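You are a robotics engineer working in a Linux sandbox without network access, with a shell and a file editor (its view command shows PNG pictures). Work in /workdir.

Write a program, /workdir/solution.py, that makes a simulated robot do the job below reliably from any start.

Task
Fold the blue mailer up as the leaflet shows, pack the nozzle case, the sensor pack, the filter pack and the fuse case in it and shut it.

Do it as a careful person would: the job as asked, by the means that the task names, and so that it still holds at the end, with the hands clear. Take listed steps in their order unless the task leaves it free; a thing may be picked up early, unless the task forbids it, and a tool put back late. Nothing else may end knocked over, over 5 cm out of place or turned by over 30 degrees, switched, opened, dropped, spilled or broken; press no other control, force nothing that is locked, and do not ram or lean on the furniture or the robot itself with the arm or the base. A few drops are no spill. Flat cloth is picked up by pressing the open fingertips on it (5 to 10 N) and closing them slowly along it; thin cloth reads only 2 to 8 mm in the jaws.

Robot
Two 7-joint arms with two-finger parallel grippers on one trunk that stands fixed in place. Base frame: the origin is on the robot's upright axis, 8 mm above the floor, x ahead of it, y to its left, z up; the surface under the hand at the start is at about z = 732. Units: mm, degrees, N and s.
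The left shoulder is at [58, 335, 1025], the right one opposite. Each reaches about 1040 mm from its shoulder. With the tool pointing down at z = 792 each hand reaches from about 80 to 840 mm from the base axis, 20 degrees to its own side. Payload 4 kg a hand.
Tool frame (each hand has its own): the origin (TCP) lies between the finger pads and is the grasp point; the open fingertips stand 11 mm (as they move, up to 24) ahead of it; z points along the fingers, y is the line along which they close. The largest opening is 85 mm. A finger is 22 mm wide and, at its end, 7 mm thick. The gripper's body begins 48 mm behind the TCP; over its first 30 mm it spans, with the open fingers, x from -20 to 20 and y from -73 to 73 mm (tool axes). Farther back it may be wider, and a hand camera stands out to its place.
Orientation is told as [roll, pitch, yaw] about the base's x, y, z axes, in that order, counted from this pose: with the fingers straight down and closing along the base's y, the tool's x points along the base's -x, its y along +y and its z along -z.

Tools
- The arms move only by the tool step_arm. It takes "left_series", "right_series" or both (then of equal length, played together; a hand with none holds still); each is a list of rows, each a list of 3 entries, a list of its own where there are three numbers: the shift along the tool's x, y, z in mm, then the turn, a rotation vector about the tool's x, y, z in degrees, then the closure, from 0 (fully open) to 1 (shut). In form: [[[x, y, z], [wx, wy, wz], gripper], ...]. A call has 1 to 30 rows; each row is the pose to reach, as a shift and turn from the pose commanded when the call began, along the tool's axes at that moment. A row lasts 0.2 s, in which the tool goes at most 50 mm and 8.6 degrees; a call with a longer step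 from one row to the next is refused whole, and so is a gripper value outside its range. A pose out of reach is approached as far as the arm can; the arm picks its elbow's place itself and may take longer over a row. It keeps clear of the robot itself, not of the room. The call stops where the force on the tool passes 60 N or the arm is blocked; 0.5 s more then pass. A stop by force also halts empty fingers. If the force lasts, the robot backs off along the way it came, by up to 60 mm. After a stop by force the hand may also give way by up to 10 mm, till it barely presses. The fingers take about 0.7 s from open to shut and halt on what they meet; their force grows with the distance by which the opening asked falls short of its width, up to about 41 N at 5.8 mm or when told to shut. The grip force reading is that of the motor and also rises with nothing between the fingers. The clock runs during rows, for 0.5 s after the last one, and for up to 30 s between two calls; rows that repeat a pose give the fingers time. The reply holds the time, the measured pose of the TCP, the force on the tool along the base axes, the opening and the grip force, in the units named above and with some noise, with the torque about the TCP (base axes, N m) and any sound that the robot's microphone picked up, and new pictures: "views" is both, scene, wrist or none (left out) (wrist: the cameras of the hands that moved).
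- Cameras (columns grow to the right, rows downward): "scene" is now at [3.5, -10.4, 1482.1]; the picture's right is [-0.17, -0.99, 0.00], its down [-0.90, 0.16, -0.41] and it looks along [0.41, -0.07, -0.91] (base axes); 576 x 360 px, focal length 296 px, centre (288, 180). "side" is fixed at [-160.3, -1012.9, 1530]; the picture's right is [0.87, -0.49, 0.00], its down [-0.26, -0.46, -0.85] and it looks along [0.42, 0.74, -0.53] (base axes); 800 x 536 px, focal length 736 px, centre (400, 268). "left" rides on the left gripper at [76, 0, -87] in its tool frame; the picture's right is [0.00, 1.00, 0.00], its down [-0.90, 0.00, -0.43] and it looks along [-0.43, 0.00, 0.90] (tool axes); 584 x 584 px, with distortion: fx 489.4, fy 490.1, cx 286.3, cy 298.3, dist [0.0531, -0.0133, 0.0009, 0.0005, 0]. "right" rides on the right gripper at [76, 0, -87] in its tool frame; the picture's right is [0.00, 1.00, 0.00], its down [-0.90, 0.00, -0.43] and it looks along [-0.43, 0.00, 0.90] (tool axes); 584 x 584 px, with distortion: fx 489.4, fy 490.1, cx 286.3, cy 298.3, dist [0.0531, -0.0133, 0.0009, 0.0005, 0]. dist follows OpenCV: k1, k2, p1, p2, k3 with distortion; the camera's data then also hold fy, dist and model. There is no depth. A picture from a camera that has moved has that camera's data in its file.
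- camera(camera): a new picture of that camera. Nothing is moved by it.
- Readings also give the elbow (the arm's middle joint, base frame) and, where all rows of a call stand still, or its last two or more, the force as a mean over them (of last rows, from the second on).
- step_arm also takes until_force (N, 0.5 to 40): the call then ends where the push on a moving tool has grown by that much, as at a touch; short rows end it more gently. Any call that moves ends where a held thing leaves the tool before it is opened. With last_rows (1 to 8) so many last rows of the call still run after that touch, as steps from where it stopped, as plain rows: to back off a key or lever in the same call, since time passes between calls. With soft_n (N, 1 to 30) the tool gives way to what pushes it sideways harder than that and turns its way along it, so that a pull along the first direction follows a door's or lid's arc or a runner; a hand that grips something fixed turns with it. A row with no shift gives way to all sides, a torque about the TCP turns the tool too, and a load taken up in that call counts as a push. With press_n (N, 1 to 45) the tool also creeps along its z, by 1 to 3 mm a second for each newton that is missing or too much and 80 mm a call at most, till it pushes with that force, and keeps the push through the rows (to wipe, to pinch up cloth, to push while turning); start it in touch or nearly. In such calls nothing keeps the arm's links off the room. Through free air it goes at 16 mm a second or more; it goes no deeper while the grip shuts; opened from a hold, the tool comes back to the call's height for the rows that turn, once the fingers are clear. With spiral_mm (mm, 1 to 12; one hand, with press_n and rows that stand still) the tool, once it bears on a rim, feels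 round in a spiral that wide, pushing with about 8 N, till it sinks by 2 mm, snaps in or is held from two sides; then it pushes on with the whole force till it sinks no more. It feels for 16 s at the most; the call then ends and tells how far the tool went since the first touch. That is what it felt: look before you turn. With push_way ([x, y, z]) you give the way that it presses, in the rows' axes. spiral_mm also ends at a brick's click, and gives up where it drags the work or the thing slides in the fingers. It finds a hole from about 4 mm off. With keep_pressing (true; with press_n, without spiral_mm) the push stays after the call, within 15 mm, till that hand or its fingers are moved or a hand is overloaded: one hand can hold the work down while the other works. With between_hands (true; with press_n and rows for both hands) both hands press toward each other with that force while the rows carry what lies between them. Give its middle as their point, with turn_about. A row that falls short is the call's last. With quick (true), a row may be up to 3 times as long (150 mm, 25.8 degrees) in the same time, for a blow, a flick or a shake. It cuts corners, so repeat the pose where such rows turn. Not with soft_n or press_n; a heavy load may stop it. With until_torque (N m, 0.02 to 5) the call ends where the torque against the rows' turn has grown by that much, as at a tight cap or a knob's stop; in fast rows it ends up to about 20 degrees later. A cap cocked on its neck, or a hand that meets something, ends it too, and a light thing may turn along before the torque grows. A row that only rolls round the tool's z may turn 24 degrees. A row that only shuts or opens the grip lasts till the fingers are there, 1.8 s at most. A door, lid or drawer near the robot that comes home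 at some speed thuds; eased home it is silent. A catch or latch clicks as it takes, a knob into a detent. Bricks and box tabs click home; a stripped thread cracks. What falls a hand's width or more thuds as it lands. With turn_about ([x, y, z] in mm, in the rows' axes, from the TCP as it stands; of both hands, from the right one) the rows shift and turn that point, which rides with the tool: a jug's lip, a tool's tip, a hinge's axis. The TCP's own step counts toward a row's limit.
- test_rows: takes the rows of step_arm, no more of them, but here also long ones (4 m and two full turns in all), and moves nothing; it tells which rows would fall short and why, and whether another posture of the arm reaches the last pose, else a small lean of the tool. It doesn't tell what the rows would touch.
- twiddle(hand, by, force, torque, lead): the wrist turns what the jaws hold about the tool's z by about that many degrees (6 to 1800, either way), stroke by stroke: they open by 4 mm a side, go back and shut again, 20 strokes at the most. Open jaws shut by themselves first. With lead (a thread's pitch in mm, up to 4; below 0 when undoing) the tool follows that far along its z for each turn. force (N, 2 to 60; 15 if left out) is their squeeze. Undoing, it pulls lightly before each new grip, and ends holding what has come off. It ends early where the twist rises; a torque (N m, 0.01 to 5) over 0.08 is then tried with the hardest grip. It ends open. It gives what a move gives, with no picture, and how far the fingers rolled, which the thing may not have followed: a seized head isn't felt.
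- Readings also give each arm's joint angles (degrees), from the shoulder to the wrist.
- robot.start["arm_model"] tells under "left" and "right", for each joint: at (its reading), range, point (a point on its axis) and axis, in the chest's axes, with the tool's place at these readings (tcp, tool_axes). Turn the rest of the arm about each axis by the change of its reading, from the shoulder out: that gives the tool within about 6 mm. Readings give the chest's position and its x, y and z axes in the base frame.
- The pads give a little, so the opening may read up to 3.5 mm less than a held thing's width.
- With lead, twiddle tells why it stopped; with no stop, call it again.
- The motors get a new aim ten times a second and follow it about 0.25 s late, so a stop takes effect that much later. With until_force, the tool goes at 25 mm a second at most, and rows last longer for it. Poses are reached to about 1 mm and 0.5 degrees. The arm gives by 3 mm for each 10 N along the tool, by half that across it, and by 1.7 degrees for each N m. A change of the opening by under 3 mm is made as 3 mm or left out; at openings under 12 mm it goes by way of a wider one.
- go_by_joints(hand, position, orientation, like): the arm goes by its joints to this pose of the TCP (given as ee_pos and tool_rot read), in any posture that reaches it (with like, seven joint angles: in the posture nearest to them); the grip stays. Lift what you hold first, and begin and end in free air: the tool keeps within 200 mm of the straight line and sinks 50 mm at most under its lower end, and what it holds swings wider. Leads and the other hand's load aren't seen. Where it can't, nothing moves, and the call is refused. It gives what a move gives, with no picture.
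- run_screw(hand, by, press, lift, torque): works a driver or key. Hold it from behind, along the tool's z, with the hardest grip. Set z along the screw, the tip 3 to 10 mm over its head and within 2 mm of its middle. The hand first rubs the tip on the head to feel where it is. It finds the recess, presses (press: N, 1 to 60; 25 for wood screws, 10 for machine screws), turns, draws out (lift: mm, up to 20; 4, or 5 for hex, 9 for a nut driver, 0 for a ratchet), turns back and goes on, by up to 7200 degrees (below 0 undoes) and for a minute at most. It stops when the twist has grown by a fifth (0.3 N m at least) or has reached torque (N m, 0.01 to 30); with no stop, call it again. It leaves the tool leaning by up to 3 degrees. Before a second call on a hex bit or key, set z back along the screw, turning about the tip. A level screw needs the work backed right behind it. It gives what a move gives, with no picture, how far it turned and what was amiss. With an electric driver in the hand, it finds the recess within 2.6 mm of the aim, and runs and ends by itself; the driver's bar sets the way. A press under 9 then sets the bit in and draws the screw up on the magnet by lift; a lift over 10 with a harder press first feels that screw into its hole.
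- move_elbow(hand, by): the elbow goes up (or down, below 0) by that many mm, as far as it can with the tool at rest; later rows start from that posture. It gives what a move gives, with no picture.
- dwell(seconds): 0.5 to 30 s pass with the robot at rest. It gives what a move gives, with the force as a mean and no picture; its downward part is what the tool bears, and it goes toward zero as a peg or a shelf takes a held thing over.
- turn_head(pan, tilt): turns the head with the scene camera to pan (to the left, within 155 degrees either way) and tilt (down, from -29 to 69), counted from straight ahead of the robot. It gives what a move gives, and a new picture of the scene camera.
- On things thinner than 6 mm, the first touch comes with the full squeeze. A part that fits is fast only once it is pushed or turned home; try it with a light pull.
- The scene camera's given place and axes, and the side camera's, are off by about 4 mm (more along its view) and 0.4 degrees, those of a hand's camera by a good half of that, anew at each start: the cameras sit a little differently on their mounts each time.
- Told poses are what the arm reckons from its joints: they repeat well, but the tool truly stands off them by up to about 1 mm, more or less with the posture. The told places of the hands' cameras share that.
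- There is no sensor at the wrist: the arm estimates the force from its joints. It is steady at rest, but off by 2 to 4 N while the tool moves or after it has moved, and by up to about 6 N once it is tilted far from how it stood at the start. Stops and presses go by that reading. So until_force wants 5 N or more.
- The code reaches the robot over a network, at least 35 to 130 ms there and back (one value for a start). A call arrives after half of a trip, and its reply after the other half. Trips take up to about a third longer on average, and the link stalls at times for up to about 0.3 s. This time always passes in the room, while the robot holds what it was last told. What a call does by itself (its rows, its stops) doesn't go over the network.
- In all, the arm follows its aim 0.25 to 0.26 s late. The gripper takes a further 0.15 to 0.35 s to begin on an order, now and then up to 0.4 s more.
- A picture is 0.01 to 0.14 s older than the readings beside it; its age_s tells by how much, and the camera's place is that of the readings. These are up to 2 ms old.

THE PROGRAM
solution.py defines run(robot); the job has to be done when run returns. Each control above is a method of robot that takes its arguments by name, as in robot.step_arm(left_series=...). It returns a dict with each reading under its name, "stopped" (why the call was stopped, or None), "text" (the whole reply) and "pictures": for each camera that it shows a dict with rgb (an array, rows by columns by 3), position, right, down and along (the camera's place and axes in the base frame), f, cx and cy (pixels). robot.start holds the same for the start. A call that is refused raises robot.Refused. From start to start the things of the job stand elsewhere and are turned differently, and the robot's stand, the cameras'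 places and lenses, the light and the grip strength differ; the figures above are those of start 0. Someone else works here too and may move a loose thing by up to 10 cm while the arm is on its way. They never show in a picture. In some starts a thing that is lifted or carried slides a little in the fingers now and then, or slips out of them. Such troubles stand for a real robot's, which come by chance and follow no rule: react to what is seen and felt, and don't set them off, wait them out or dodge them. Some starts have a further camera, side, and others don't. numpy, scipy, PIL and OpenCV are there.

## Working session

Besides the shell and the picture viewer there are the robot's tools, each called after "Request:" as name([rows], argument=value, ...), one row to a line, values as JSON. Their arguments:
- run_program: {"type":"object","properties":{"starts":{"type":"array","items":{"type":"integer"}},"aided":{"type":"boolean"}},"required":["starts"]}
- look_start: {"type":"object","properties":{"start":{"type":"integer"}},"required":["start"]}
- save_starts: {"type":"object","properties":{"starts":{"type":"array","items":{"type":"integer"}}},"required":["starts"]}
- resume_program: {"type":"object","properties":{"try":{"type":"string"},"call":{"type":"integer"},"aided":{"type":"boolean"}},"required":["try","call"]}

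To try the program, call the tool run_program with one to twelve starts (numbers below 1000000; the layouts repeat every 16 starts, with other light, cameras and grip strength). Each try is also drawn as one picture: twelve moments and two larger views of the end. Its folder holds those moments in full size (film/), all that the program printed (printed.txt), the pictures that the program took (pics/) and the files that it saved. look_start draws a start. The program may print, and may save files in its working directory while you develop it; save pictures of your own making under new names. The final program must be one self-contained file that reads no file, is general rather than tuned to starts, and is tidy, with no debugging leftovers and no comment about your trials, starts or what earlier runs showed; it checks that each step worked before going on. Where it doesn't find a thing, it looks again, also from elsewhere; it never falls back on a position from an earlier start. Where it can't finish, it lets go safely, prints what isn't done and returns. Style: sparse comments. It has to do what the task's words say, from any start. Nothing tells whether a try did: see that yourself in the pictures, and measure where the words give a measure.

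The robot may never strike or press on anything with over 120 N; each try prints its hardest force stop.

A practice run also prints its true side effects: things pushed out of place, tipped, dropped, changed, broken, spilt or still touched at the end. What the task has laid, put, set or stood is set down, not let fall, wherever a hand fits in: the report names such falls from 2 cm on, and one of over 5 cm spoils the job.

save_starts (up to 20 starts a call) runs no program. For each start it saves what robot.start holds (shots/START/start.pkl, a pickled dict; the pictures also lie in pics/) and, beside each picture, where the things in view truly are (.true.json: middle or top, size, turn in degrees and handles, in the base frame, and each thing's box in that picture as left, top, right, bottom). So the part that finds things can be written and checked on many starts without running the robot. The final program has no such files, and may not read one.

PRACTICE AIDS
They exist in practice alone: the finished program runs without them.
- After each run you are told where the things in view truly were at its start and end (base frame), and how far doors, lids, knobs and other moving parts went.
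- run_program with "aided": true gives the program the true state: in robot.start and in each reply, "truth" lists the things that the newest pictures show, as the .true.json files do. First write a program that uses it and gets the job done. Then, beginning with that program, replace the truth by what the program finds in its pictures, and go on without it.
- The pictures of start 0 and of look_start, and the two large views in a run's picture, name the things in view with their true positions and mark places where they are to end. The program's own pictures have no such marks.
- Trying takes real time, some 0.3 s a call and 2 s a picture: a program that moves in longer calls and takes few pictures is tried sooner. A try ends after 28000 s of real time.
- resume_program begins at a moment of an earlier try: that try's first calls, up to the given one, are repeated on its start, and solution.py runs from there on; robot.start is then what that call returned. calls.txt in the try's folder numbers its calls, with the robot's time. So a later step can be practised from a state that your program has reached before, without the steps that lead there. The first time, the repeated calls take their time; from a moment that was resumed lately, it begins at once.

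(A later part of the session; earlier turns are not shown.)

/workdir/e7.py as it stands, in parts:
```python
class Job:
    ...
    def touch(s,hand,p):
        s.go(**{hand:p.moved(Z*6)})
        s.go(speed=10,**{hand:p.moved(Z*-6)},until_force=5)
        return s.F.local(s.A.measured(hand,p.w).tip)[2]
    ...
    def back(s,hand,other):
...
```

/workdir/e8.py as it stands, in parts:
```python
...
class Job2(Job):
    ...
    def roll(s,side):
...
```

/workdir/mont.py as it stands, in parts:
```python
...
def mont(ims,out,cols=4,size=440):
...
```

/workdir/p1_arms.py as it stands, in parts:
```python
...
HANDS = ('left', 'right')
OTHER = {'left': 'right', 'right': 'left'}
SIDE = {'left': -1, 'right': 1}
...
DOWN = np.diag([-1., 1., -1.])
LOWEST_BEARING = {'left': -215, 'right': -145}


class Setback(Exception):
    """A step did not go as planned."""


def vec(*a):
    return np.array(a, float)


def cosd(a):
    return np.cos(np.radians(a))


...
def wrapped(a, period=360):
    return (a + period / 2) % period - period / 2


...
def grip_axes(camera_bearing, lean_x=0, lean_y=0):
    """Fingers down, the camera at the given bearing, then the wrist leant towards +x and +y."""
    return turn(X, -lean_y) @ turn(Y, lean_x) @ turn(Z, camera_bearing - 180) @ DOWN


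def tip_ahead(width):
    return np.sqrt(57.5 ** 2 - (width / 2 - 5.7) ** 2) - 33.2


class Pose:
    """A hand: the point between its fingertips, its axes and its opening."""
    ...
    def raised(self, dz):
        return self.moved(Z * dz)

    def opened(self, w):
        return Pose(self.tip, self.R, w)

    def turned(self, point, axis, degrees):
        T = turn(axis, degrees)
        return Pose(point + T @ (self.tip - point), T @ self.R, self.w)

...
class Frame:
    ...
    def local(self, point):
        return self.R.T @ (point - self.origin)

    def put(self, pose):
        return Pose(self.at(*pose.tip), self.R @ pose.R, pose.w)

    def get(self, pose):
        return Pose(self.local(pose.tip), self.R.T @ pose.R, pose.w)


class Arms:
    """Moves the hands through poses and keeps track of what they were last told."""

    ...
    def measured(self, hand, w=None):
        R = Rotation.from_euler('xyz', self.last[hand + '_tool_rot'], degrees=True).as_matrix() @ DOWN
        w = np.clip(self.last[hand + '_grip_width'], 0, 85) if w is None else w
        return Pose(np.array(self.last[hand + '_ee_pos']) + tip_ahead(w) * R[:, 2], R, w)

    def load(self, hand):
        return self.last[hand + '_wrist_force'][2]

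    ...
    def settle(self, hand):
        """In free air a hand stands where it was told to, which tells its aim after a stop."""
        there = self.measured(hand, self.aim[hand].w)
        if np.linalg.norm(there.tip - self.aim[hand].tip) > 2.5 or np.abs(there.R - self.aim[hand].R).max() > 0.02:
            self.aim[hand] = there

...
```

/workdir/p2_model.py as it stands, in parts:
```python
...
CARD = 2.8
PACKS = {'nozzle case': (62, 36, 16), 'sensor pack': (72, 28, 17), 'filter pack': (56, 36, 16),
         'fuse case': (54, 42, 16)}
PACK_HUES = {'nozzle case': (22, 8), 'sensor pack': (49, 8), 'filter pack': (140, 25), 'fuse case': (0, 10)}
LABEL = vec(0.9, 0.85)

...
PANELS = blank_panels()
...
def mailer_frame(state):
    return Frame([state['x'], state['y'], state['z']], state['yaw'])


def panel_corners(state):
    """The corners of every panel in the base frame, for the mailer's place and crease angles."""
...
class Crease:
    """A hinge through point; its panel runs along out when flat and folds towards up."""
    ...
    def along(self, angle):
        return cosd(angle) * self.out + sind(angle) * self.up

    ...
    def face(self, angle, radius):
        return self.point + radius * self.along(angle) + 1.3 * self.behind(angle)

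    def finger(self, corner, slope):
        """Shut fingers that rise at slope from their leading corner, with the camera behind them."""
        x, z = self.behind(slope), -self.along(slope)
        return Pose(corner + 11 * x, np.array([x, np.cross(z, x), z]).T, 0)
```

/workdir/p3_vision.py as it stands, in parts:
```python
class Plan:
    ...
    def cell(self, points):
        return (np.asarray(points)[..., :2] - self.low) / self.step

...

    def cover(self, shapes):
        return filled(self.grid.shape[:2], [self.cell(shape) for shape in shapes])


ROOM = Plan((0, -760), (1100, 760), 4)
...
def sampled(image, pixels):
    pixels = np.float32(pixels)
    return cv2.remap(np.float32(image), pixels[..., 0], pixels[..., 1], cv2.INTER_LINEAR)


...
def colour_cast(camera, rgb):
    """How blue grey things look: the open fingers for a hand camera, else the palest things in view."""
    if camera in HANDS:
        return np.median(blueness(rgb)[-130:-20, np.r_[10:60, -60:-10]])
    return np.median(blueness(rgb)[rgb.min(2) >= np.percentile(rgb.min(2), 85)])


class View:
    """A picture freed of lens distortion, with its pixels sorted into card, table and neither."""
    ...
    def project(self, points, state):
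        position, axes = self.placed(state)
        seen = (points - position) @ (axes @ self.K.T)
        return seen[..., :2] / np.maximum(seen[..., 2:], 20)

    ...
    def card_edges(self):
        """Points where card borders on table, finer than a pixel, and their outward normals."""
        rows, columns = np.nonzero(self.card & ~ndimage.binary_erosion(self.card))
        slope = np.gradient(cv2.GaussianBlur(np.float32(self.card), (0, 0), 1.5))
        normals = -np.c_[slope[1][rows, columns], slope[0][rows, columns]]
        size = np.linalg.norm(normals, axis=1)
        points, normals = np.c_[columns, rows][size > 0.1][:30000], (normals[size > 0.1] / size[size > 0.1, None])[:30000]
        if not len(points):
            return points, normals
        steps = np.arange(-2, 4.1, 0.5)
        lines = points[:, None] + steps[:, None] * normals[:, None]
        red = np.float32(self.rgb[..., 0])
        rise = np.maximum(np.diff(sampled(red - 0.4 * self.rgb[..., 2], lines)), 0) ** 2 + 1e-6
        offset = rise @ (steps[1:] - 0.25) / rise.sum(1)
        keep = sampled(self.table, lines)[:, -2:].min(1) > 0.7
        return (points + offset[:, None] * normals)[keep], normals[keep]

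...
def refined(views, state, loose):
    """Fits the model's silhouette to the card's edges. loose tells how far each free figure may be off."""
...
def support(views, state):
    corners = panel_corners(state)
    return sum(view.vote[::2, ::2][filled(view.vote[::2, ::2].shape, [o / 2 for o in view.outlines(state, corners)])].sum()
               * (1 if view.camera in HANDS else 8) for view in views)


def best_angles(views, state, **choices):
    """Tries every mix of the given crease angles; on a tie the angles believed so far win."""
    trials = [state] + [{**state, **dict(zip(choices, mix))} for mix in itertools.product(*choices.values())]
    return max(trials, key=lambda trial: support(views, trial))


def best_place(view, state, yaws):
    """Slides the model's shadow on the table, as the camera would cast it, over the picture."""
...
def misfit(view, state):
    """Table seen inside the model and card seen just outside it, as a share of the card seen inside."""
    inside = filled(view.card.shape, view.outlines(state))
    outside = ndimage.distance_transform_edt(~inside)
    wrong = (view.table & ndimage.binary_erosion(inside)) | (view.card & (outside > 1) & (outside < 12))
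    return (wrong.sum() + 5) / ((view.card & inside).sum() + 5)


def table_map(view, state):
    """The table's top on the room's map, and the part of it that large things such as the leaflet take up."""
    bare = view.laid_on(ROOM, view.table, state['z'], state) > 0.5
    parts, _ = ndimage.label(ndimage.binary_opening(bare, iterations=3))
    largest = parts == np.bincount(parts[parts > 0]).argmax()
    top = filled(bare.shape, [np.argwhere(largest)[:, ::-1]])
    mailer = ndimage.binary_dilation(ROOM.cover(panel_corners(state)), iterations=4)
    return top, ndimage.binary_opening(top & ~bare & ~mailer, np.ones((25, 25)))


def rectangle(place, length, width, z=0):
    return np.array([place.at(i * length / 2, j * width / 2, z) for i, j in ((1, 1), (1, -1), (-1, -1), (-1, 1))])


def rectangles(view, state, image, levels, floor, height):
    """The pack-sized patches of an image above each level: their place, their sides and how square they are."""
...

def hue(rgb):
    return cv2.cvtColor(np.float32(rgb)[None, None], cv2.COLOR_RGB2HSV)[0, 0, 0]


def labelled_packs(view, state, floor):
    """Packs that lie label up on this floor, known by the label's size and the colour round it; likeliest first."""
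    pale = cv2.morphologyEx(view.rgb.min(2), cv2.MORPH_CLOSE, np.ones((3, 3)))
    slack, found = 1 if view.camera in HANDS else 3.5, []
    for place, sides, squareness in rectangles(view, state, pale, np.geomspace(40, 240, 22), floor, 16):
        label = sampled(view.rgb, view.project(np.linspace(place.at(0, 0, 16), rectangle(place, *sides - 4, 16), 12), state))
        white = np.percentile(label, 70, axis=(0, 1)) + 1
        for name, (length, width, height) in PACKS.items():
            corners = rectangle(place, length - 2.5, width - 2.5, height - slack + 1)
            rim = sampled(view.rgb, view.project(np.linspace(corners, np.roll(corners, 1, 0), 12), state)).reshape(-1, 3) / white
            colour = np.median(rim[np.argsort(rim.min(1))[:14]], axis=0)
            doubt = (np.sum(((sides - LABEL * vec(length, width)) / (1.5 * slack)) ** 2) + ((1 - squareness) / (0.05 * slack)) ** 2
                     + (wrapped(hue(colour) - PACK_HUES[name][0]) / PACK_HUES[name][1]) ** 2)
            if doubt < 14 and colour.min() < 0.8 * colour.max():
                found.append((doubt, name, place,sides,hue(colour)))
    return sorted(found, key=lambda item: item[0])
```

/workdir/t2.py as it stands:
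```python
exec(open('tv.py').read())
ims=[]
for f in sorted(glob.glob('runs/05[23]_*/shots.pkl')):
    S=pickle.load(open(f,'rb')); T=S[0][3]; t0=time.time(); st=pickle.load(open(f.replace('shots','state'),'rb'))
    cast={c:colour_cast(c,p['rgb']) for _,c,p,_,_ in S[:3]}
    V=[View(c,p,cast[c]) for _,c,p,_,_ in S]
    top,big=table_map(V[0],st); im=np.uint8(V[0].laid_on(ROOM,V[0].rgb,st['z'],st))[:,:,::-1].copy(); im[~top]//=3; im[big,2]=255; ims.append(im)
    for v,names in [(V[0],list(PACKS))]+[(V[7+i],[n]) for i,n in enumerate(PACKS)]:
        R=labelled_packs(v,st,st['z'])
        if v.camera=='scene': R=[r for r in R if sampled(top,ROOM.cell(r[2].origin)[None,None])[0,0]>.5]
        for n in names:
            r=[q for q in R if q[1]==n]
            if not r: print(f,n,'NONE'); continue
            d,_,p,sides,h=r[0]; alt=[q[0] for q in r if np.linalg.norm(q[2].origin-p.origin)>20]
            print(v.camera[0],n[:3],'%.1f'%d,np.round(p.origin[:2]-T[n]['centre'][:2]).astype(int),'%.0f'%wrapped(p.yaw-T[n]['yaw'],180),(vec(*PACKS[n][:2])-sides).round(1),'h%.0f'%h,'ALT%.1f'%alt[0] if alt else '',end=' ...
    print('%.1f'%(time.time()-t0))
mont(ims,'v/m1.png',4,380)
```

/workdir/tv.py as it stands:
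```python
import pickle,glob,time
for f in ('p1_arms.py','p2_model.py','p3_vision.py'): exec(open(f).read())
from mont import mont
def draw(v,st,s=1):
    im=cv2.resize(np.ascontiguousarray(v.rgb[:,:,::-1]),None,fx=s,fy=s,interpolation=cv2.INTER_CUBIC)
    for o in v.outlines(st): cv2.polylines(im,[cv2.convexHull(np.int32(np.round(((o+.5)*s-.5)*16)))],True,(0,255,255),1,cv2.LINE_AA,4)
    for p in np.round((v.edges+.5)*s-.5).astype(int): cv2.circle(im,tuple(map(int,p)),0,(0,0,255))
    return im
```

View /workdir/v/m1.png

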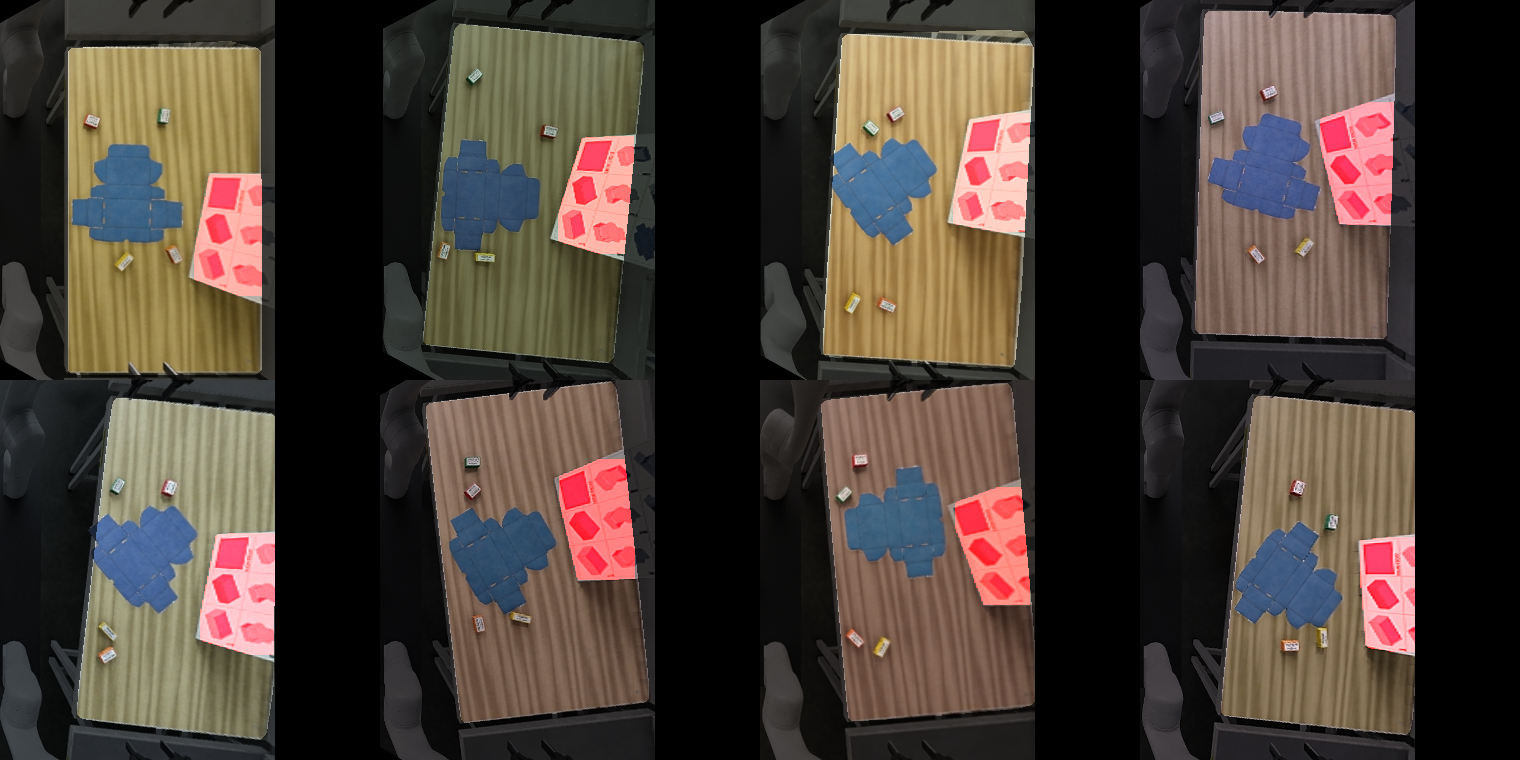

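```bash
cd /workdir
python3 - <<'E'
s=open('p2_model.py').read()
s=s.replace("LABEL = vec(0.9, 0.85)","LABEL_MARGIN = 6.5")
open('p2_model.py','w').write(s)
s=open('p3_vision.py').read()
i=s.index("def labelled_packs")
s=s[:i]+'''def labelled_packs(view, state, floor):
    """Packs that lie label up, known by the label's size and the colour round it."""
    pale = cv2.morphologyEx(view.rgb.min(2), cv2.MORPH_CLOSE, np.ones((3, 3)))
    slack = 1 if view.camera in HANDS else 3.5
    for place, sides, squareness in rectangles(view, state, pale, np.geomspace(30, 240, 25), floor, 16):
        label = np.linspace(place.at(0, 0, 16), rectangle(place, *sides - 4, 16), 12)
        white = np.percentile(sampled(view.rgb, view.project(label, state)), 70, axis=(0, 1)) + 1
        for name, (length, width, height) in PACKS.items():
            corners = rectangle(place, length - 3, width - 3, height + 1 - slack)
            rim = sampled(view.rgb, view.project(np.linspace(corners, np.roll(corners, 1, 0), 12), state))
            rim = rim.reshape(-1, 3) / white
            colour = np.median(rim[np.argsort(rim.min(1))[:14]], axis=0)
            errors = np.r_[(sides + LABEL_MARGIN - (length, width)) / 1.5, (1 - squareness) / 0.05] / slack
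            doubt = errors @ errors + hue_error(colour, name) ** 2
            if doubt < 12 and colour.min() < 0.8 * colour.max():
                yield doubt, name, place


def find_packs(view, state, floor, region=None):
    """The place of each pack that is seen lying at this height, within a region of the room's map."""
    packs = {}
    for _, name, place in sorted(labelled_packs(view, state, floor), key=lambda found: found[0]):
        if (name not in packs and (region is None or ROOM.read(region, place.origin))
                and all(np.linalg.norm(place.origin - other.origin) > 24 for other in packs.values())):
            packs[name] = place
    return packs
'''
s=s.replace('''def hue(rgb):
    return cv2.cvtColor(np.float32(rgb)[None, None], cv2.COLOR_RGB2HSV)[0, 0, 0]
''','''def hue_error(rgb, name):
    hue, spread = PACK_HUES[name]
    return wrapped(cv2.cvtColor(np.float32(rgb)[None, None], cv2.COLOR_RGB2HSV)[0, 0, 0] - hue) / spread
''')
s=s.replace('''    def cover(self''','''    def read(self, image, point):
        return sampled(image, np.round(self.cell(point))[None, None])[0, 0]

    def distances(self, mask):
        return ndimage.distance_transform_edt(~mask) * self.step if mask.any() else np.full(mask.shape, np.inf)

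    def cover(self''')
s=s.replace("    return top, ndimage.binary_opening(top & ~bare & ~mailer, np.ones((25, 25)))","    taken = top & ~bare & ~mailer\n    return top, ndimage.binary_dilation(ndimage.binary_opening(taken, np.ones((25, 25))), iterations=6, mask=taken)")
s=s.replace("keep = sampled(self.table, lines)","keep = sampled(self.table | (~self.card & (red > 140)), lines)")
open('p3_vision.py','w').write(s)
s=open('p1_arms.py').read()
s=s.replace('''        return Pose(self.local(pose.tip), self.R.T @ pose.R, pose.w)
''','''        return Pose(self.local(pose.tip), self.R.T @ pose.R, pose.w)

    def towards(self, other, t):
        return Frame(self.origin + (other.origin - self.origin) * t, self.yaw + wrapped(other.yaw - self.yaw) * t)
''')
s=s.replace('''    """A step did not go as planned."""
''','''    """A step did not go as planned."""


class Unfinished(Exception):
    """A step failed at every try."""
''')
open('p1_arms.py','w').write(s)
E
cat > p4_job.py <<'E'


HOME_POSTURE = [-35, 20, -25, 100, 10, 62, 0]
MIDDLE = 55


class Bench(Arms):
    """The arms at work on the mailer: what is known of it, and moves in its frame."""

    def __init__(self, robot):
        super().__init__(robot)
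        self.state = {**dict.fromkeys(PANELS, 0.), 'x': 0., 'y': 0., 'z': 735., 'yaw': 0.}
        self.casts, self.packs, self.views = {}, {}, {}
        self.top = self.taken = None

    @property
    def frame(self):
        return mailer_frame(self.state)

    def at(self, hand):
        return self.frame.get(self.aim[hand])

    def move(self, hand, poses, speed=200):
        self.go({hand: [self.frame.put(pose) for pose in poses]}, speed)

    def view(self, camera):
        picture = self.robot.camera(camera=camera)['pictures'][camera]
        if camera not in self.casts:
            self.casts[camera] = colour_cast(camera, picture['rgb'])
        self.views[camera] = View(camera, picture, self.casts[camera])
        return self.views[camera]

    def look(self, *searches):
        """Finds the mailer anew. Each search names creases that may have changed, with angles to try."""
        views = [self.view(camera) for camera in ('scene', *HANDS)]

        def fitted(state):
            for choices in searches:
                state = best_angles(views, state, choices)
            loose = {name: 8 for name in PANELS if state[name] or any(name in choices for choices in searches)}
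            return refined(views, state, {**loose, 'x': 15, 'y': 15, 'yaw': 8})[0]

        state = fitted(self.state)
        if misfit(views[0], state) > 0.02:
            moved = fitted(best_place(views[0], self.state, self.state['yaw'] + np.arange(-180, 180, 5)))
            state = max(state, moved, key=lambda trial: support(views, trial))
        self.state = state

    def go_home(self):
        for hand in HANDS:
            self.last = self.robot.go_by_joints(hand=hand, position=[400, -470 * SIDE[hand], 990],
                                                orientation=[0, 0, 180], like=HOME_POSTURE)
            self.aim[hand] = self.measured(hand, self.aim[hand].w)

    def station(self, hand):
        """Above the mailer on the hand's own side, with its camera looking at it."""
        side = SIDE[hand]
        middle = vec(self.state['x'] - 10, self.frame.at(0, MIDDLE, 0)[1], self.state['z'])
        return Pose(middle + vec(0, -160 * side, 230), grip_axes(-80 * side, 0, -8 * side), 85)

    def stand_by(self):
        self.go({hand: [self.station(hand)] for hand in HANDS})
        for hand in HANDS:
            self.settle(hand)

    def withdraw(self):
        """Lets go of whatever the hands hold or press, and draws them up."""
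        for hand in sorted(HANDS, key=lambda hand: -self.aim[hand].tip[2]):
            for _ in range(3):
                now = self.measured(hand)
                free = self.aim[hand].opened(min(now.w + 16, 85) if now.w > self.aim[hand].w + 0.7 else self.aim[hand].w)
                rise = np.clip(self.state['z'] + 230 - free.tip[2], 0, 90)
                try:
                    self.go({hand: [free] * 4 + [free.moved((Z - free.R[:, 2]) * rise / 2)]}, 80)
                    break
                except Setback:
                    continue

    def feel(self, hand, pose):
        """Lets the fingertips down on the surface at pose, and tells how high they then stand."""
        self.move(hand, [pose.raised(6)])
        for depth in (4, 7, 10):
            self.move(hand, [pose.raised(-depth)], 25)
            height = self.frame.local(self.measured(hand, pose.w).tip)[2]
            if height > pose.tip[2] - depth + 1.8:
                return height
        raise Setback('the fingers feel no surface')

    def press(self, poses, force):
        """Presses the fingertips of one or both hands down; the poses are those of the first touch."""
        self.go({hand: [self.frame.put(pose.raised(5))] for hand, pose in poses.items()})
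        free = {hand: self.load(hand) for hand in poses}
        depth = dict.fromkeys(poses, 0.3 * force)
        for _ in range(4):
            self.go({hand: [self.frame.put(pose.raised(-depth[hand]))] for hand, pose in poses.items()}, 30)
            missing = {hand: force + free[hand] - self.load(hand) for hand in poses}
            if max(missing.values()) < 4:
                return
            depth = {hand: depth[hand] + min(6, 0.4 * missing[hand]) for hand in poses}
        raise Setback('the fingers find nothing to press on')

    def hold(self, hand, pose, force=38):
        self.move(hand, [pose.raised(80)])
        self.press({hand: pose}, force)
        self.look()
        if np.linalg.norm((self.at(hand).tip - pose.tip)[:2]) > 8:
            raise Setback('the mailer has moved')


class Setup(Bench):
    """Finds everything, makes room and slides the blank to where both hands can fold it."""

    def survey(self):
        self.go_home()
        for pan, tilt in ((0, 58), (25, 58), (-25, 58), (0, 45)):
            self.robot.turn_head(pan=pan, tilt=tilt)
            view = self.view('scene')
            found = best_place(view, self.state, range(0, 360, 6))
            self.state = refined([view], found, {'x': 20, 'y': 20, 'z': 12, 'yaw': 6})[0]
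            if misfit(view, self.state) < 0.06:
                break
        else:
            raise Setback('the flat mailer is not in sight')
        self.calibrate(view)
        self.top, self.taken = table_map(view, self.state)
        self.packs = find_packs(view, self.state, self.state['z'], self.top & ~self.taken)
        return True

    def calibrate(self, scene):
        """Learns how the cameras sit from views of the blank, and the table's height by touch."""
        views, middle = [scene], np.clip(self.frame.at(0, MIDDLE, 0), (400, -110, 0), (530, 110, 2000))
        for bearing, offset in ((-170, (-110, 120, 230)), (0, (60, 120, 230)), (90, (0, 140, 270))):
            self.go({hand: [Pose(middle + offset * vec(1, -side, 1), grip_axes(-bearing * side), 85)]
                     for hand, side in SIDE.items()})
            self.wait(0.5)
            views += [self.view(hand) for hand in HANDS]
        mounts = {(view.camera, i): (4 if i < 3 else 0.4) * (0.55 if view.camera in HANDS else 1)
                  for view in views for i in range(6)}
        loose = {**mounts, 'x': 20, 'y': 20, 'yaw': 5}
        self.state = refined(views, {**self.state, **dict.fromkeys(mounts, 0.)}, {**loose, 'z': 12})[0]
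        if max(misfit(view, self.state) for view in views) > 0.04:
            raise Setback('the views of the blank disagree')
        heights = []
        for hand, pose in self.drag_poses(0).items():
            self.move(hand, [pose.raised(60)])
            heights.append(self.feel(hand, pose) - CARD)
            self.move(hand, [pose.raised(60)])
        self.state = refined(views, {**self.state, **dict.fromkeys(mounts, 0.), 'z': self.state['z'] + max(heights)}, loose)[0]
        self.stand_by()
        self.look()

    def plan_places(self):
        """Where the mailer is to lie: sideways on for its long walls, then with its lid to the back."""
        x, y = ROOM.grid[..., 0], ROOM.grid[..., 1]
        edge = x[self.top & (np.abs(y) < 10)].min()
        leaflet = x[self.taken & (np.abs(y) < 330) & (x > edge + 250)].min(initial=2000)
        yaw = 0 if abs(wrapped(self.state['yaw'])) < 90 else 180
        self.sideways = Frame([max(min(460, leaflet - 255), edge + 125), -MIDDLE * cosd(yaw), self.state['z']], yaw)
        self.facing = Frame([max(min(440, leaflet - 240), edge + 85), 0, self.state['z']], -90)
        self.front_hand = 'left' if yaw else 'right'

    def next_stroke(self, frame):
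        """The places of the blank along the next drag, away from the leaflet first; none once it is there."""
        now, goal = (Frame(place.at(0, MIDDLE, 0), place.yaw) for place in (frame, self.sideways))
        shift, angle = goal.origin - now.origin, abs(wrapped(goal.yaw - now.yaw))
        if -12 < shift[0] < 25 and abs(shift[1]) < 35 and angle < 7:
            return []
        if shift[0] < -12:
            goal = Frame(now.origin + X * shift[0] * 1.1, now.yaw)
        elif angle > 60:
            goal = now.towards(goal, 0.55)
        middles = [now.towards(goal, t) for t in np.linspace(0, 1, 9)]
        return [Frame(middle.at(0, -MIDDLE, 0), middle.yaw) for middle in middles]

    def drag_poses(self, angle):
        middle = Frame(self.frame.at(0, MIDDLE, 0), angle)
        return {hand: self.frame.get(middle.put(Pose([0, -92 * side, CARD], grip_axes(-65 * side), 60)))
                for hand, side in SIDE.items()}

    def slide_blank(self):
        places = self.next_stroke(self.frame)
        if places:
            poses = self.drag_poses((places[0].yaw - places[-1].yaw) / 2)
            self.go({hand: [self.frame.put(pose.raised(40))] for hand, pose in poses.items()})
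            self.press(poses, 15)
            self.go({hand: [place.put(self.at(hand)) for place in places[1:]] for hand in HANDS}, 30)
            self.go({hand: [self.aim[hand].raised(40)] for hand in HANDS}, 100)
            self.believe(places[-1])
            self.stand_by()
            self.look()
        return not self.next_stroke(self.frame)

    def believe(self, place):
        self.state.update(x=place.origin[0], y=place.origin[1], yaw=place.yaw)

    def work_area(self):
        """The part of the table that the mailer has yet to sweep over."""
        places = [self.frame]
        if not self.state['front']:
            while stroke := self.next_stroke(places[-1]):
                places += stroke
        places += [places[-1].towards(self.facing, t) for t in np.linspace(0, 1, 9)]
        flat = {**dict.fromkeys(PANELS, 0.), 'z': 0}
        return ROOM.cover([corners for place in places for corners in panel_corners(
            {**flat, 'x': place.origin[0], 'y': place.origin[1], 'yaw': place.yaw})])

    def finger_room(self, name, lengthwise):
        """How far the other packs are from where the fingers would come down beside this one."""
        length, width, _ = PACKS[name]
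        others = ROOM.distances(ROOM.cover([rectangle(place, *PACKS[other][:2])
                                            for other, place in self.packs.items() if other != name]))
        beside = vec(length / 2 + 13, 0, 0) if lengthwise else vec(0, width / 2 + 13, 0)
        return min(ROOM.read(np.minimum(others, 30), self.packs[name].at(*beside * sign)) for sign in (1, -1))

    def make_room(self):
        """Sets aside one pack that is in the way, hemmed in or far off; true if there is none."""
        room = ROOM.distances(self.work_area())
        for name, place in sorted(self.packs.items(), key=lambda item: -abs(item[1].origin[1])):
            hand = 'left' if place.origin[1] > 0 else 'right'
            if (min(ROOM.read(room, corner) for corner in rectangle(place, *PACKS[name][:2])) > 36
                    and self.finger_room(name, SPOTS[name][1]) > 12 and stretch(hand, place.origin) < 700):
                continue
            others = ROOM.cover([rectangle(p, *PACKS[other][:2]) for other, p in self.packs.items() if other != name])
            free = ((room > 85) & (ROOM.distances(others) > 65) & (ROOM.distances(~self.top) > 55)
                    & (ROOM.distances(self.taken) > 130) & (np.abs(stretch(hand, ROOM.grid) - 440) < 200)
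                    & (np.abs(ROOM.grid[..., 1] + 300 * SIDE[hand]) < 230))
            if free.any():
                spots = ROOM.grid[free]
                self.set_aside(name, spots[np.linalg.norm(spots - place.origin[:2], axis=1).argmin()])
                return False
        return True

    def set_aside(self, name, spot):
        hand, grip = self.pick(name, self.finger_room(name, True) > self.finger_room(name, False))
        down = grip.moved(vec(*spot - grip.tip[:2], 0))
        self.go({hand: [grip.raised(19), down.raised(19), down.raised(0.5)]}, 100)
        self.go({hand: [down.raised(0.5).opened(min(grip.w + 18, 85))] * 4 + [down.raised(110).opened(85)]})
        self.packs[name] = Frame([*spot, self.state['z']], self.packs[name].yaw)
        self.sight(hand, name)
        self.stand_by()

    def sight(self, hand, name):
        """Looks for a pack under the hand, then from higher up, then over the whole table."""
        for camera, rise in ((hand, 0), (hand, 100), ('scene', 0), ('scene', 0)):
            if rise:
                self.go({hand: [self.aim[hand].moved(vec(-40, 0, rise)).opened(85)]})
            seen = find_packs(self.view(camera), self.state, self.state['z'], self.top & ~self.taken)
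            self.packs.update(seen)
            if name in seen:
                return
        raise Setback(f'the {name} is not in sight')

    def grasp(self, hand, name, lengthwise):
        """The pose that grips a pack, leant towards the shoulder where it lies far off."""
        place, side = self.packs[name], SIDE[hand]
        bearing = 45 * side + wrapped(place.yaw + 90 * lengthwise - 45 * side, 180)
        pose = Pose(place.at(0, 0, 6), grip_axes(bearing), PACKS[name][0 if lengthwise else 1] - 3)
        away = place.origin[:2] - SHOULDER * (1, -side)
        lean = np.clip((np.linalg.norm(away) - 700) / 4.5, 0, 30)
        return pose.turned(pose.tip, vec(away[1], -away[0], 0) / np.linalg.norm(away), lean)

    def pick(self, name, lengthwise):
        hand = 'left' if self.packs[name].origin[1] > 0 else 'right'
        height = 100
        for _ in range(5):
            before = self.grasp(hand, name, lengthwise)
            self.go({hand: [before.raised(height).opened(85)]})
            self.sight(hand, name)
            grip = self.grasp(hand, name, lengthwise)
            if height < 100 and np.linalg.norm(grip.tip - before.tip) < 6:
                break
            height = 35 if np.linalg.norm(grip.tip - before.tip) < 25 else 100
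        else:
            raise Setback(f'the {name} does not stay put')
        wide = grip.opened(min(grip.w + 19, 85))
        self.go({hand: [wide.raised(25)] * 3 + [wide]}, 80)
        self.go({hand: [grip] * 3})
        return hand, grip


class Walls(Setup):
    """Raises the long walls. The card springs back, so each crease is folded well past its angle."""

    def pry(self, hand, crease, length, squeeze, top):
        """Bears on the edge of a flat panel and lifts it by friction, till a finger fits under it."""
        def edge(inset, z):
            reach = np.sqrt(length ** 2 - z ** 2) - inset
            return crease.finger(crease.point * (1, 1, 0) + reach * crease.out + Z * z * (1 - inset / length), 90)

        self.move(hand, [edge(-7, 0).raised(70)])
        floor = self.feel(hand, edge(-7, 0))
        rises = [z for z in (-1.5, -1.5, -1, 0, 1, 2, 3.5, 6, 9, 14, 20, 27, 35, 45, 60, 80) if z < top] + [top] * 7
        way = [edge(0, -1.5), edge(squeeze / 2, -1.5)] + [edge(squeeze, z) for z in rises]
        self.move(hand, [pose.raised(floor) for pose in way], 100)
        self.move(hand, [edge(0, top * 0.7), edge(-10, 0).raised(top / 2), edge(-10, 3)], 150)

    def next_fold(self, name, first, wanted):
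        """How far to fold a crease, from how far it sprang back the last time."""
        if name in self.folds and self.state[name] > wanted - 30:
            self.folds[name] = min(self.folds[name] + (wanted - self.state[name]) / 0.65, 170)
        else:
            self.folds[name] = first
        return self.folds[name]

    def raise_front(self):
        hand, rest = self.front_hand, self.state['front']
        x = -35 * SIDE[hand]
        crease, fold = Crease([x, -56.5, 1.3], -Y), self.next_fold('front', 143, 84)

        def push(angle):
            slope = np.interp(angle, [15, 45, 70, 120], [90, 65, 62, 72])
            if angle > 62:
                return crease.finger(crease.face(angle, 45), slope)
            return crease.finger(crease.face(angle, np.interp(angle, [15, 45], [54, 57])) - 13.5 * crease.along(slope), slope)

        self.hold(OTHER[hand], Pose([x, 25, 7.5], grip_axes(90, 0, 25), 85))
        if rest < 15:
            self.pry(hand, crease, 57, 10, 35)
        else:
            self.move(hand, [push(15).moved(vec(0, -12, 70))])
        self.move(hand, [push(15).moved(-9 * Y)] + [push(a) for a in (15, 15, 17, *np.arange(20, fold, 5), fold)], 80)
        self.wait(5)
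        self.move(hand, [push(a) for a in np.arange(fold - 10, 64, -15)] + [push(65).moved(vec(0, -30, 70))], 150)
        self.move(OTHER[hand], [self.at(OTHER[hand]).raised(90)])
        self.stand_by()
        self.look({'front': range(0, 110, 4)})
        return self.state['front'] > 78

    def raise_back(self):
        """The lid meets the holding hand on the way, which sets it back out of the way of later steps."""
        hand, rest = OTHER[self.front_hand], self.state['back']
        crease, fold = Crease([0, 56.5, 1.3], Y), self.next_fold('back', 158, 83)

        def wedge(angle):
            slope = np.interp(angle, [6, 20, 45], [80, 50, 45])
            return crease.finger(crease.face(angle, np.interp(angle, [6, 40, 75], [215, 213, 208]))
                                 - np.interp(angle, [6, 20], [14, 20]) * crease.along(slope), slope)

        def push(angle, radius=45):
            return crease.finger(crease.face(angle, radius), 45)

        self.hold(OTHER[hand], Pose([0, -5, 7.5], grip_axes(-90, 0, -24), 85))
        if rest < 40:
            if rest < 8:
                self.pry(hand, crease, 217, 6, 105)
            else:
                self.move(hand, [wedge(6).moved(vec(0, 20, 150)), wedge(6).moved(20 * Y)])
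            self.move(hand, [wedge(a) for a in range(6, 79, 4)], 150)
        else:
            self.move(hand, [push(40).moved(vec(0, 200, 130)), push(40).moved(vec(0, 90, 10)), push(40)])
        self.move(hand, [push(78)], 100)
        self.move(hand, [push(a) for a in (*np.arange(80, fold, 5), fold)], 80)
        self.wait(5)
        self.move(hand, [push(a) for a in np.arange(fold - 20, 64, -15)]
                  + [push(65).moved(vec(0, 70, 30)), push(65).moved(vec(0, 170, 130))], 150)
        self.move(OTHER[hand], [self.at(OTHER[hand]).raised(100)])
        self.stand_by()
        self.look({'back': range(0, 100, 6), 'lid': range(-42, 1, 6)})
        return self.state['back'] > 75

    def turn_to_face(self):
        """Takes the mailer by its front wall and turns it till that wall faces the robot."""
        hand, start = self.front_hand, self.frame
        grip = Pose([0, -56.5 - 30 * cosd(self.state['front']), 28], grip_axes(90 - 90 * SIDE[hand]), 0)
        self.move(hand, [grip.opened(34).raised(70)])
        self.move(hand, [grip.opened(34)] + [grip] * 4, 100)
        self.go({hand: [start.towards(self.facing, t).put(grip.raised(0.5)) for t in np.linspace(0.1, 1, 10)]}, 80)
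        self.believe(self.facing)
        self.move(hand, [grip.opened(34)] * 4 + [grip.opened(34).raised(80)], 100)
        self.stand_by()
        self.look()
        return np.linalg.norm(self.frame.origin - self.facing.origin) < 20 and abs(wrapped(self.state['yaw'] + 90)) < 7
E
cat > p5_run.py <<'E'


class Job(Walls):
    def __init__(self, robot):
        super().__init__(robot)
        self.folds = {}

    def steps(self):
        """Each step with what it achieves and how often it may be tried; it returns whether it worked."""
        return [('the mailer is found', lambda: self.survey() and not self.plan_places(), 3),
                ('room is made for folding', self.make_room, 10),
                ('the blank is slid into reach', self.slide_blank, 9),
                ('the front wall is raised', self.raise_front, 5),
                ('the back wall is raised', self.raise_back, 5),
                ('the mailer is turned to face the robot', self.turn_to_face, 3)]

    def attempt(self, step, tries):
        for _ in range(tries):
            try:
                if step():
                    return True
            except Setback as trouble:
                print('Setback:', trouble)
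                self.withdraw()
                self.stand_by()
                self.look()
        return False
E
python3 - <<'E'
s=open('/workdir/p1_arms.py').read()
s=s.replace("LOWEST_BEARING = {'left': -215, 'right': -145}\n","LOWEST_BEARING = {'left': -215, 'right': -145}\nSHOULDER = np.array([58., 335.])\n")
s=s.replace('''def tip_ahead(''','''def stretch(hand, points):
    return np.linalg.norm(np.asarray(points)[..., :2] - SHOULDER * (1, -SIDE[hand]), axis=-1)


def tip_ahead(''',1)
open('/workdir/p1_arms.py','w').write(s)
s=open('/workdir/p2_model.py').read()
s=s.replace("LABEL_MARGIN = 6.5\n","""LABEL_MARGIN = 6.5
# Where each pack is set down in the box, and whether it is gripped by its ends.
SPOTS = {'nozzle case': ((-44, 4), False), 'sensor pack': ((48, 4), False), 'filter pack': ((4, 27), True),
         'fuse case': ((4, -16), True)}
""")
open('/workdir/p2_model.py','w').write(s)
s=open('/workdir/p3_vision.py').read()
s=s.replace("def best_angles(views, state, **choices):","def best_angles(views, state, choices):")
open('/workdir/p3_vision.py','w').write(s)
E
cat > dev.py <<'E'


# ---- dev
import pickle, os, json, sys, time
CFG=json.load(open('/workdir/cfg.json'))
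NAMES={'front wall':'front','back wall':'back','lid':'lid','tuck flap':'flap'}
for _h in HANDS: NAMES.update({_h+' outer wall':_h+' outer',_h+' wall top':_h+' top',_h+' inner wall':_h+' inner',_h+' front ear':_h+' front ear',_h+' back ear':_h+' back ear',_h+' lid wing':_h+' wing'})
def short(n): return ''.join(w[0].upper() if w in HANDS else w[0] for w in n.split()) if ' ' in n else n
class Spy:
    def __init__(s,robot,n): s.r,s.n,s.start,s.Refused,s.T,s.fresh=robot,n,robot.start,robot.Refused,{},{}; s.eat(robot.start)
    def eat(s,o):
        s.fresh={t['name'].replace('blue mailer ',''):t for t in o.get('truth') or []}; s.T.update(s.fresh)
    def __getattr__(s,k):
        def f(**kw):
            o=getattr(s.r,k)(**kw); s.n+=1; s.eat(o)
            if k!='camera':
                for l in o['text'].split('\n'):
                    if not (l.startswith(('left_','right_','clock','chest','head pan','camera','picture')) or 'joints allow' in l or not l.strip()): log('    >>',s.n,l[:230])
            return o
        return f
LOG=open('log.txt','w')
def log(*a): print(*a,file=LOG,flush=True)
def I(v,d=0): return ','.join('%.*f'%(d,x) for x in v)
class Dev(Job):
    def angs(s): return ' '.join('%s=%.0f'%(short(NAMES[n]),v['now']) for n,v in sorted(s.robot.fresh.items()) if 'now' in v and abs(v['now'])>.6)
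    def caller(s):
        f=sys._getframe(2); o=[]
        while f and f.f_code.co_name not in('attempt','run','<lambda>'):
            if f.f_code.co_name not in('move','go'): o.append('%s:%d'%(f.f_code.co_name,f.f_lineno))
            f=f.f_back
        return '<'.join(o[:2])
    def note(s,hands,tag):
        o='%d t%.0f %s'%(s.robot.n,s.last['clock'],tag); F=s.frame
        for h in hands: m=s.measured(h); o+=' |%s %s w%.1f F%s'%(h[0],I(F.local(m.tip),1),m.w,I(F.R.T@s.last[h+'_wrist_force']))
        m=s.robot.fresh.get('blue mailer')
        if m: o+=' M%s y%.0f%s'%(I(F.local(vec(*m['centre']))[:2]),wrapped(m['yaw']-F.yaw),' TILT%d'%m['tilt'] if m['tilt'] else '')
        log(o,s.angs())
    def go(s,ways,speed=200):
        try: super().go(ways,speed)
        finally: s.note(ways,s.caller())
    def wait(s,t): super().wait(t); s.note(HANDS,'wait')
    def go_home(s): super().go_home(); log('home',*[I(s.last[h+'_joint angles']) for h in HANDS])
    def stand_by(s): super().stand_by(); log('  joints',*[I(s.last[h+'_joint angles']) for h in HANDS])
    def look(s,*a,**k):
        before=dict(s.state); t0=time.process_time()
        try: return super().look(*a,**k)
        finally:
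            T=s.robot.T; m=T.get('blue mailer'); F=s.frame
            log('  LOOK',s.robot.n,I(F.origin,1),'%.1f'%F.yaw,'err %s %.1f'%(I(F.local(vec(*m['centre']))-Z*1.4,1),wrapped(m['yaw']-F.yaw)) if m else '','mis',I([misfit(v,s.state) for v in s.views.values()],3),
                ' '.join('%s=%.0f/%.0f'%(short(k),s.state[k],T.get(n,{}).get('now',np.nan)) for n,k in NAMES.items() if abs(s.state[k])>1 or abs(T.get(n,{}).get('now',0))>1),'%.1fs'%(time.process_time()-t0))
            os.makedirs('looks',exist_ok=True); pickle.dump((before,s.state,s.casts,T),open('looks/%03d.pkl'%s.robot.n,'wb'))
    def sight(s,hand,name):
        super().sight(hand,name); t=s.robot.T.get(name)
        log('  SIGHT',s.robot.n,name,I(s.packs[name].origin[:2]),I(s.packs[name].origin[:2]-t['centre'][:2],1) if t else '')
def run(robot):
    global print
    import builtins
    def print(*a,**k):
        builtins.print(*a,**k)
        if not k: log('!!',*a)
    saved=pickle.load(open('/workdir/'+CFG['resume'],'rb')) if robot.start['clock']>1 else None
    job=Dev(Spy(robot,saved['n'] if saved else 0))
    def enc(v):
        if isinstance(v,Frame): return ('Frame',v.origin,v.yaw)
        if isinstance(v,Pose): return ('Pose',v.tip,v.R,v.w)
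        return {k:enc(x) for k,x in v.items()} if isinstance(v,dict) else v
    def dec(v):
        if isinstance(v,tuple) and v and isinstance(v[0],str) and v[0] in('Frame','Pose'): return globals()[v[0]](*v[1:])
        return {k:dec(x) for k,x in v.items()} if isinstance(v,dict) else v
    if saved: job.__dict__.update(dec(saved['job'])); job.robot.T={**saved['T'],**job.robot.T}
    done=[]
    for i,(what,step,tries) in enumerate(job.steps()):
        if saved and i<saved['i']+CFG.get('shift',0): continue
        if i>0:
            Arms.wait(job,.5); log('== CHECKPOINT %d call %d: %s'%(i,job.robot.n,what))
            pickle.dump(dict(i=i,n=job.robot.n,T=job.robot.T,job=enc({k:v for k,v in job.__dict__.items() if k not in('robot','last','views')})),open('cp%d.pkl'%i,'wb'))
        if i>=CFG.get('stop',99): break
        n=[0]
        def counted(): n[0]+=1; return step()
        ok=job.attempt(counted,tries); done.append('%d:%d@%d'%(i,n[0],job.robot.n+1))
        if not ok: print('FAILED',what); break
    else:
        Arms.wait(job,.5); pickle.dump(dict(i=i+1,n=job.robot.n,T=job.robot.T,job=enc({k:v for k,v in job.__dict__.items() if k not in('robot','last','views')})),open('cp%d.pkl'%(i+1),'wb'))
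    print('tries',*done)
E
cat > b.sh <<'E'
#!/bin/bash
# usage: b.sh [stop] [resume checkpoint]
cd /workdir; echo "{\"stop\": ${1:-99}, \"resume\": \"$2\", \"shift\": ${3:-0}}" > cfg.json
cat p[1-9]*.py dev.py > solution.py; python3 -m py_compile solution.py
E
chmod +x b.sh; ./b.sh
```

```text
(no output)
```

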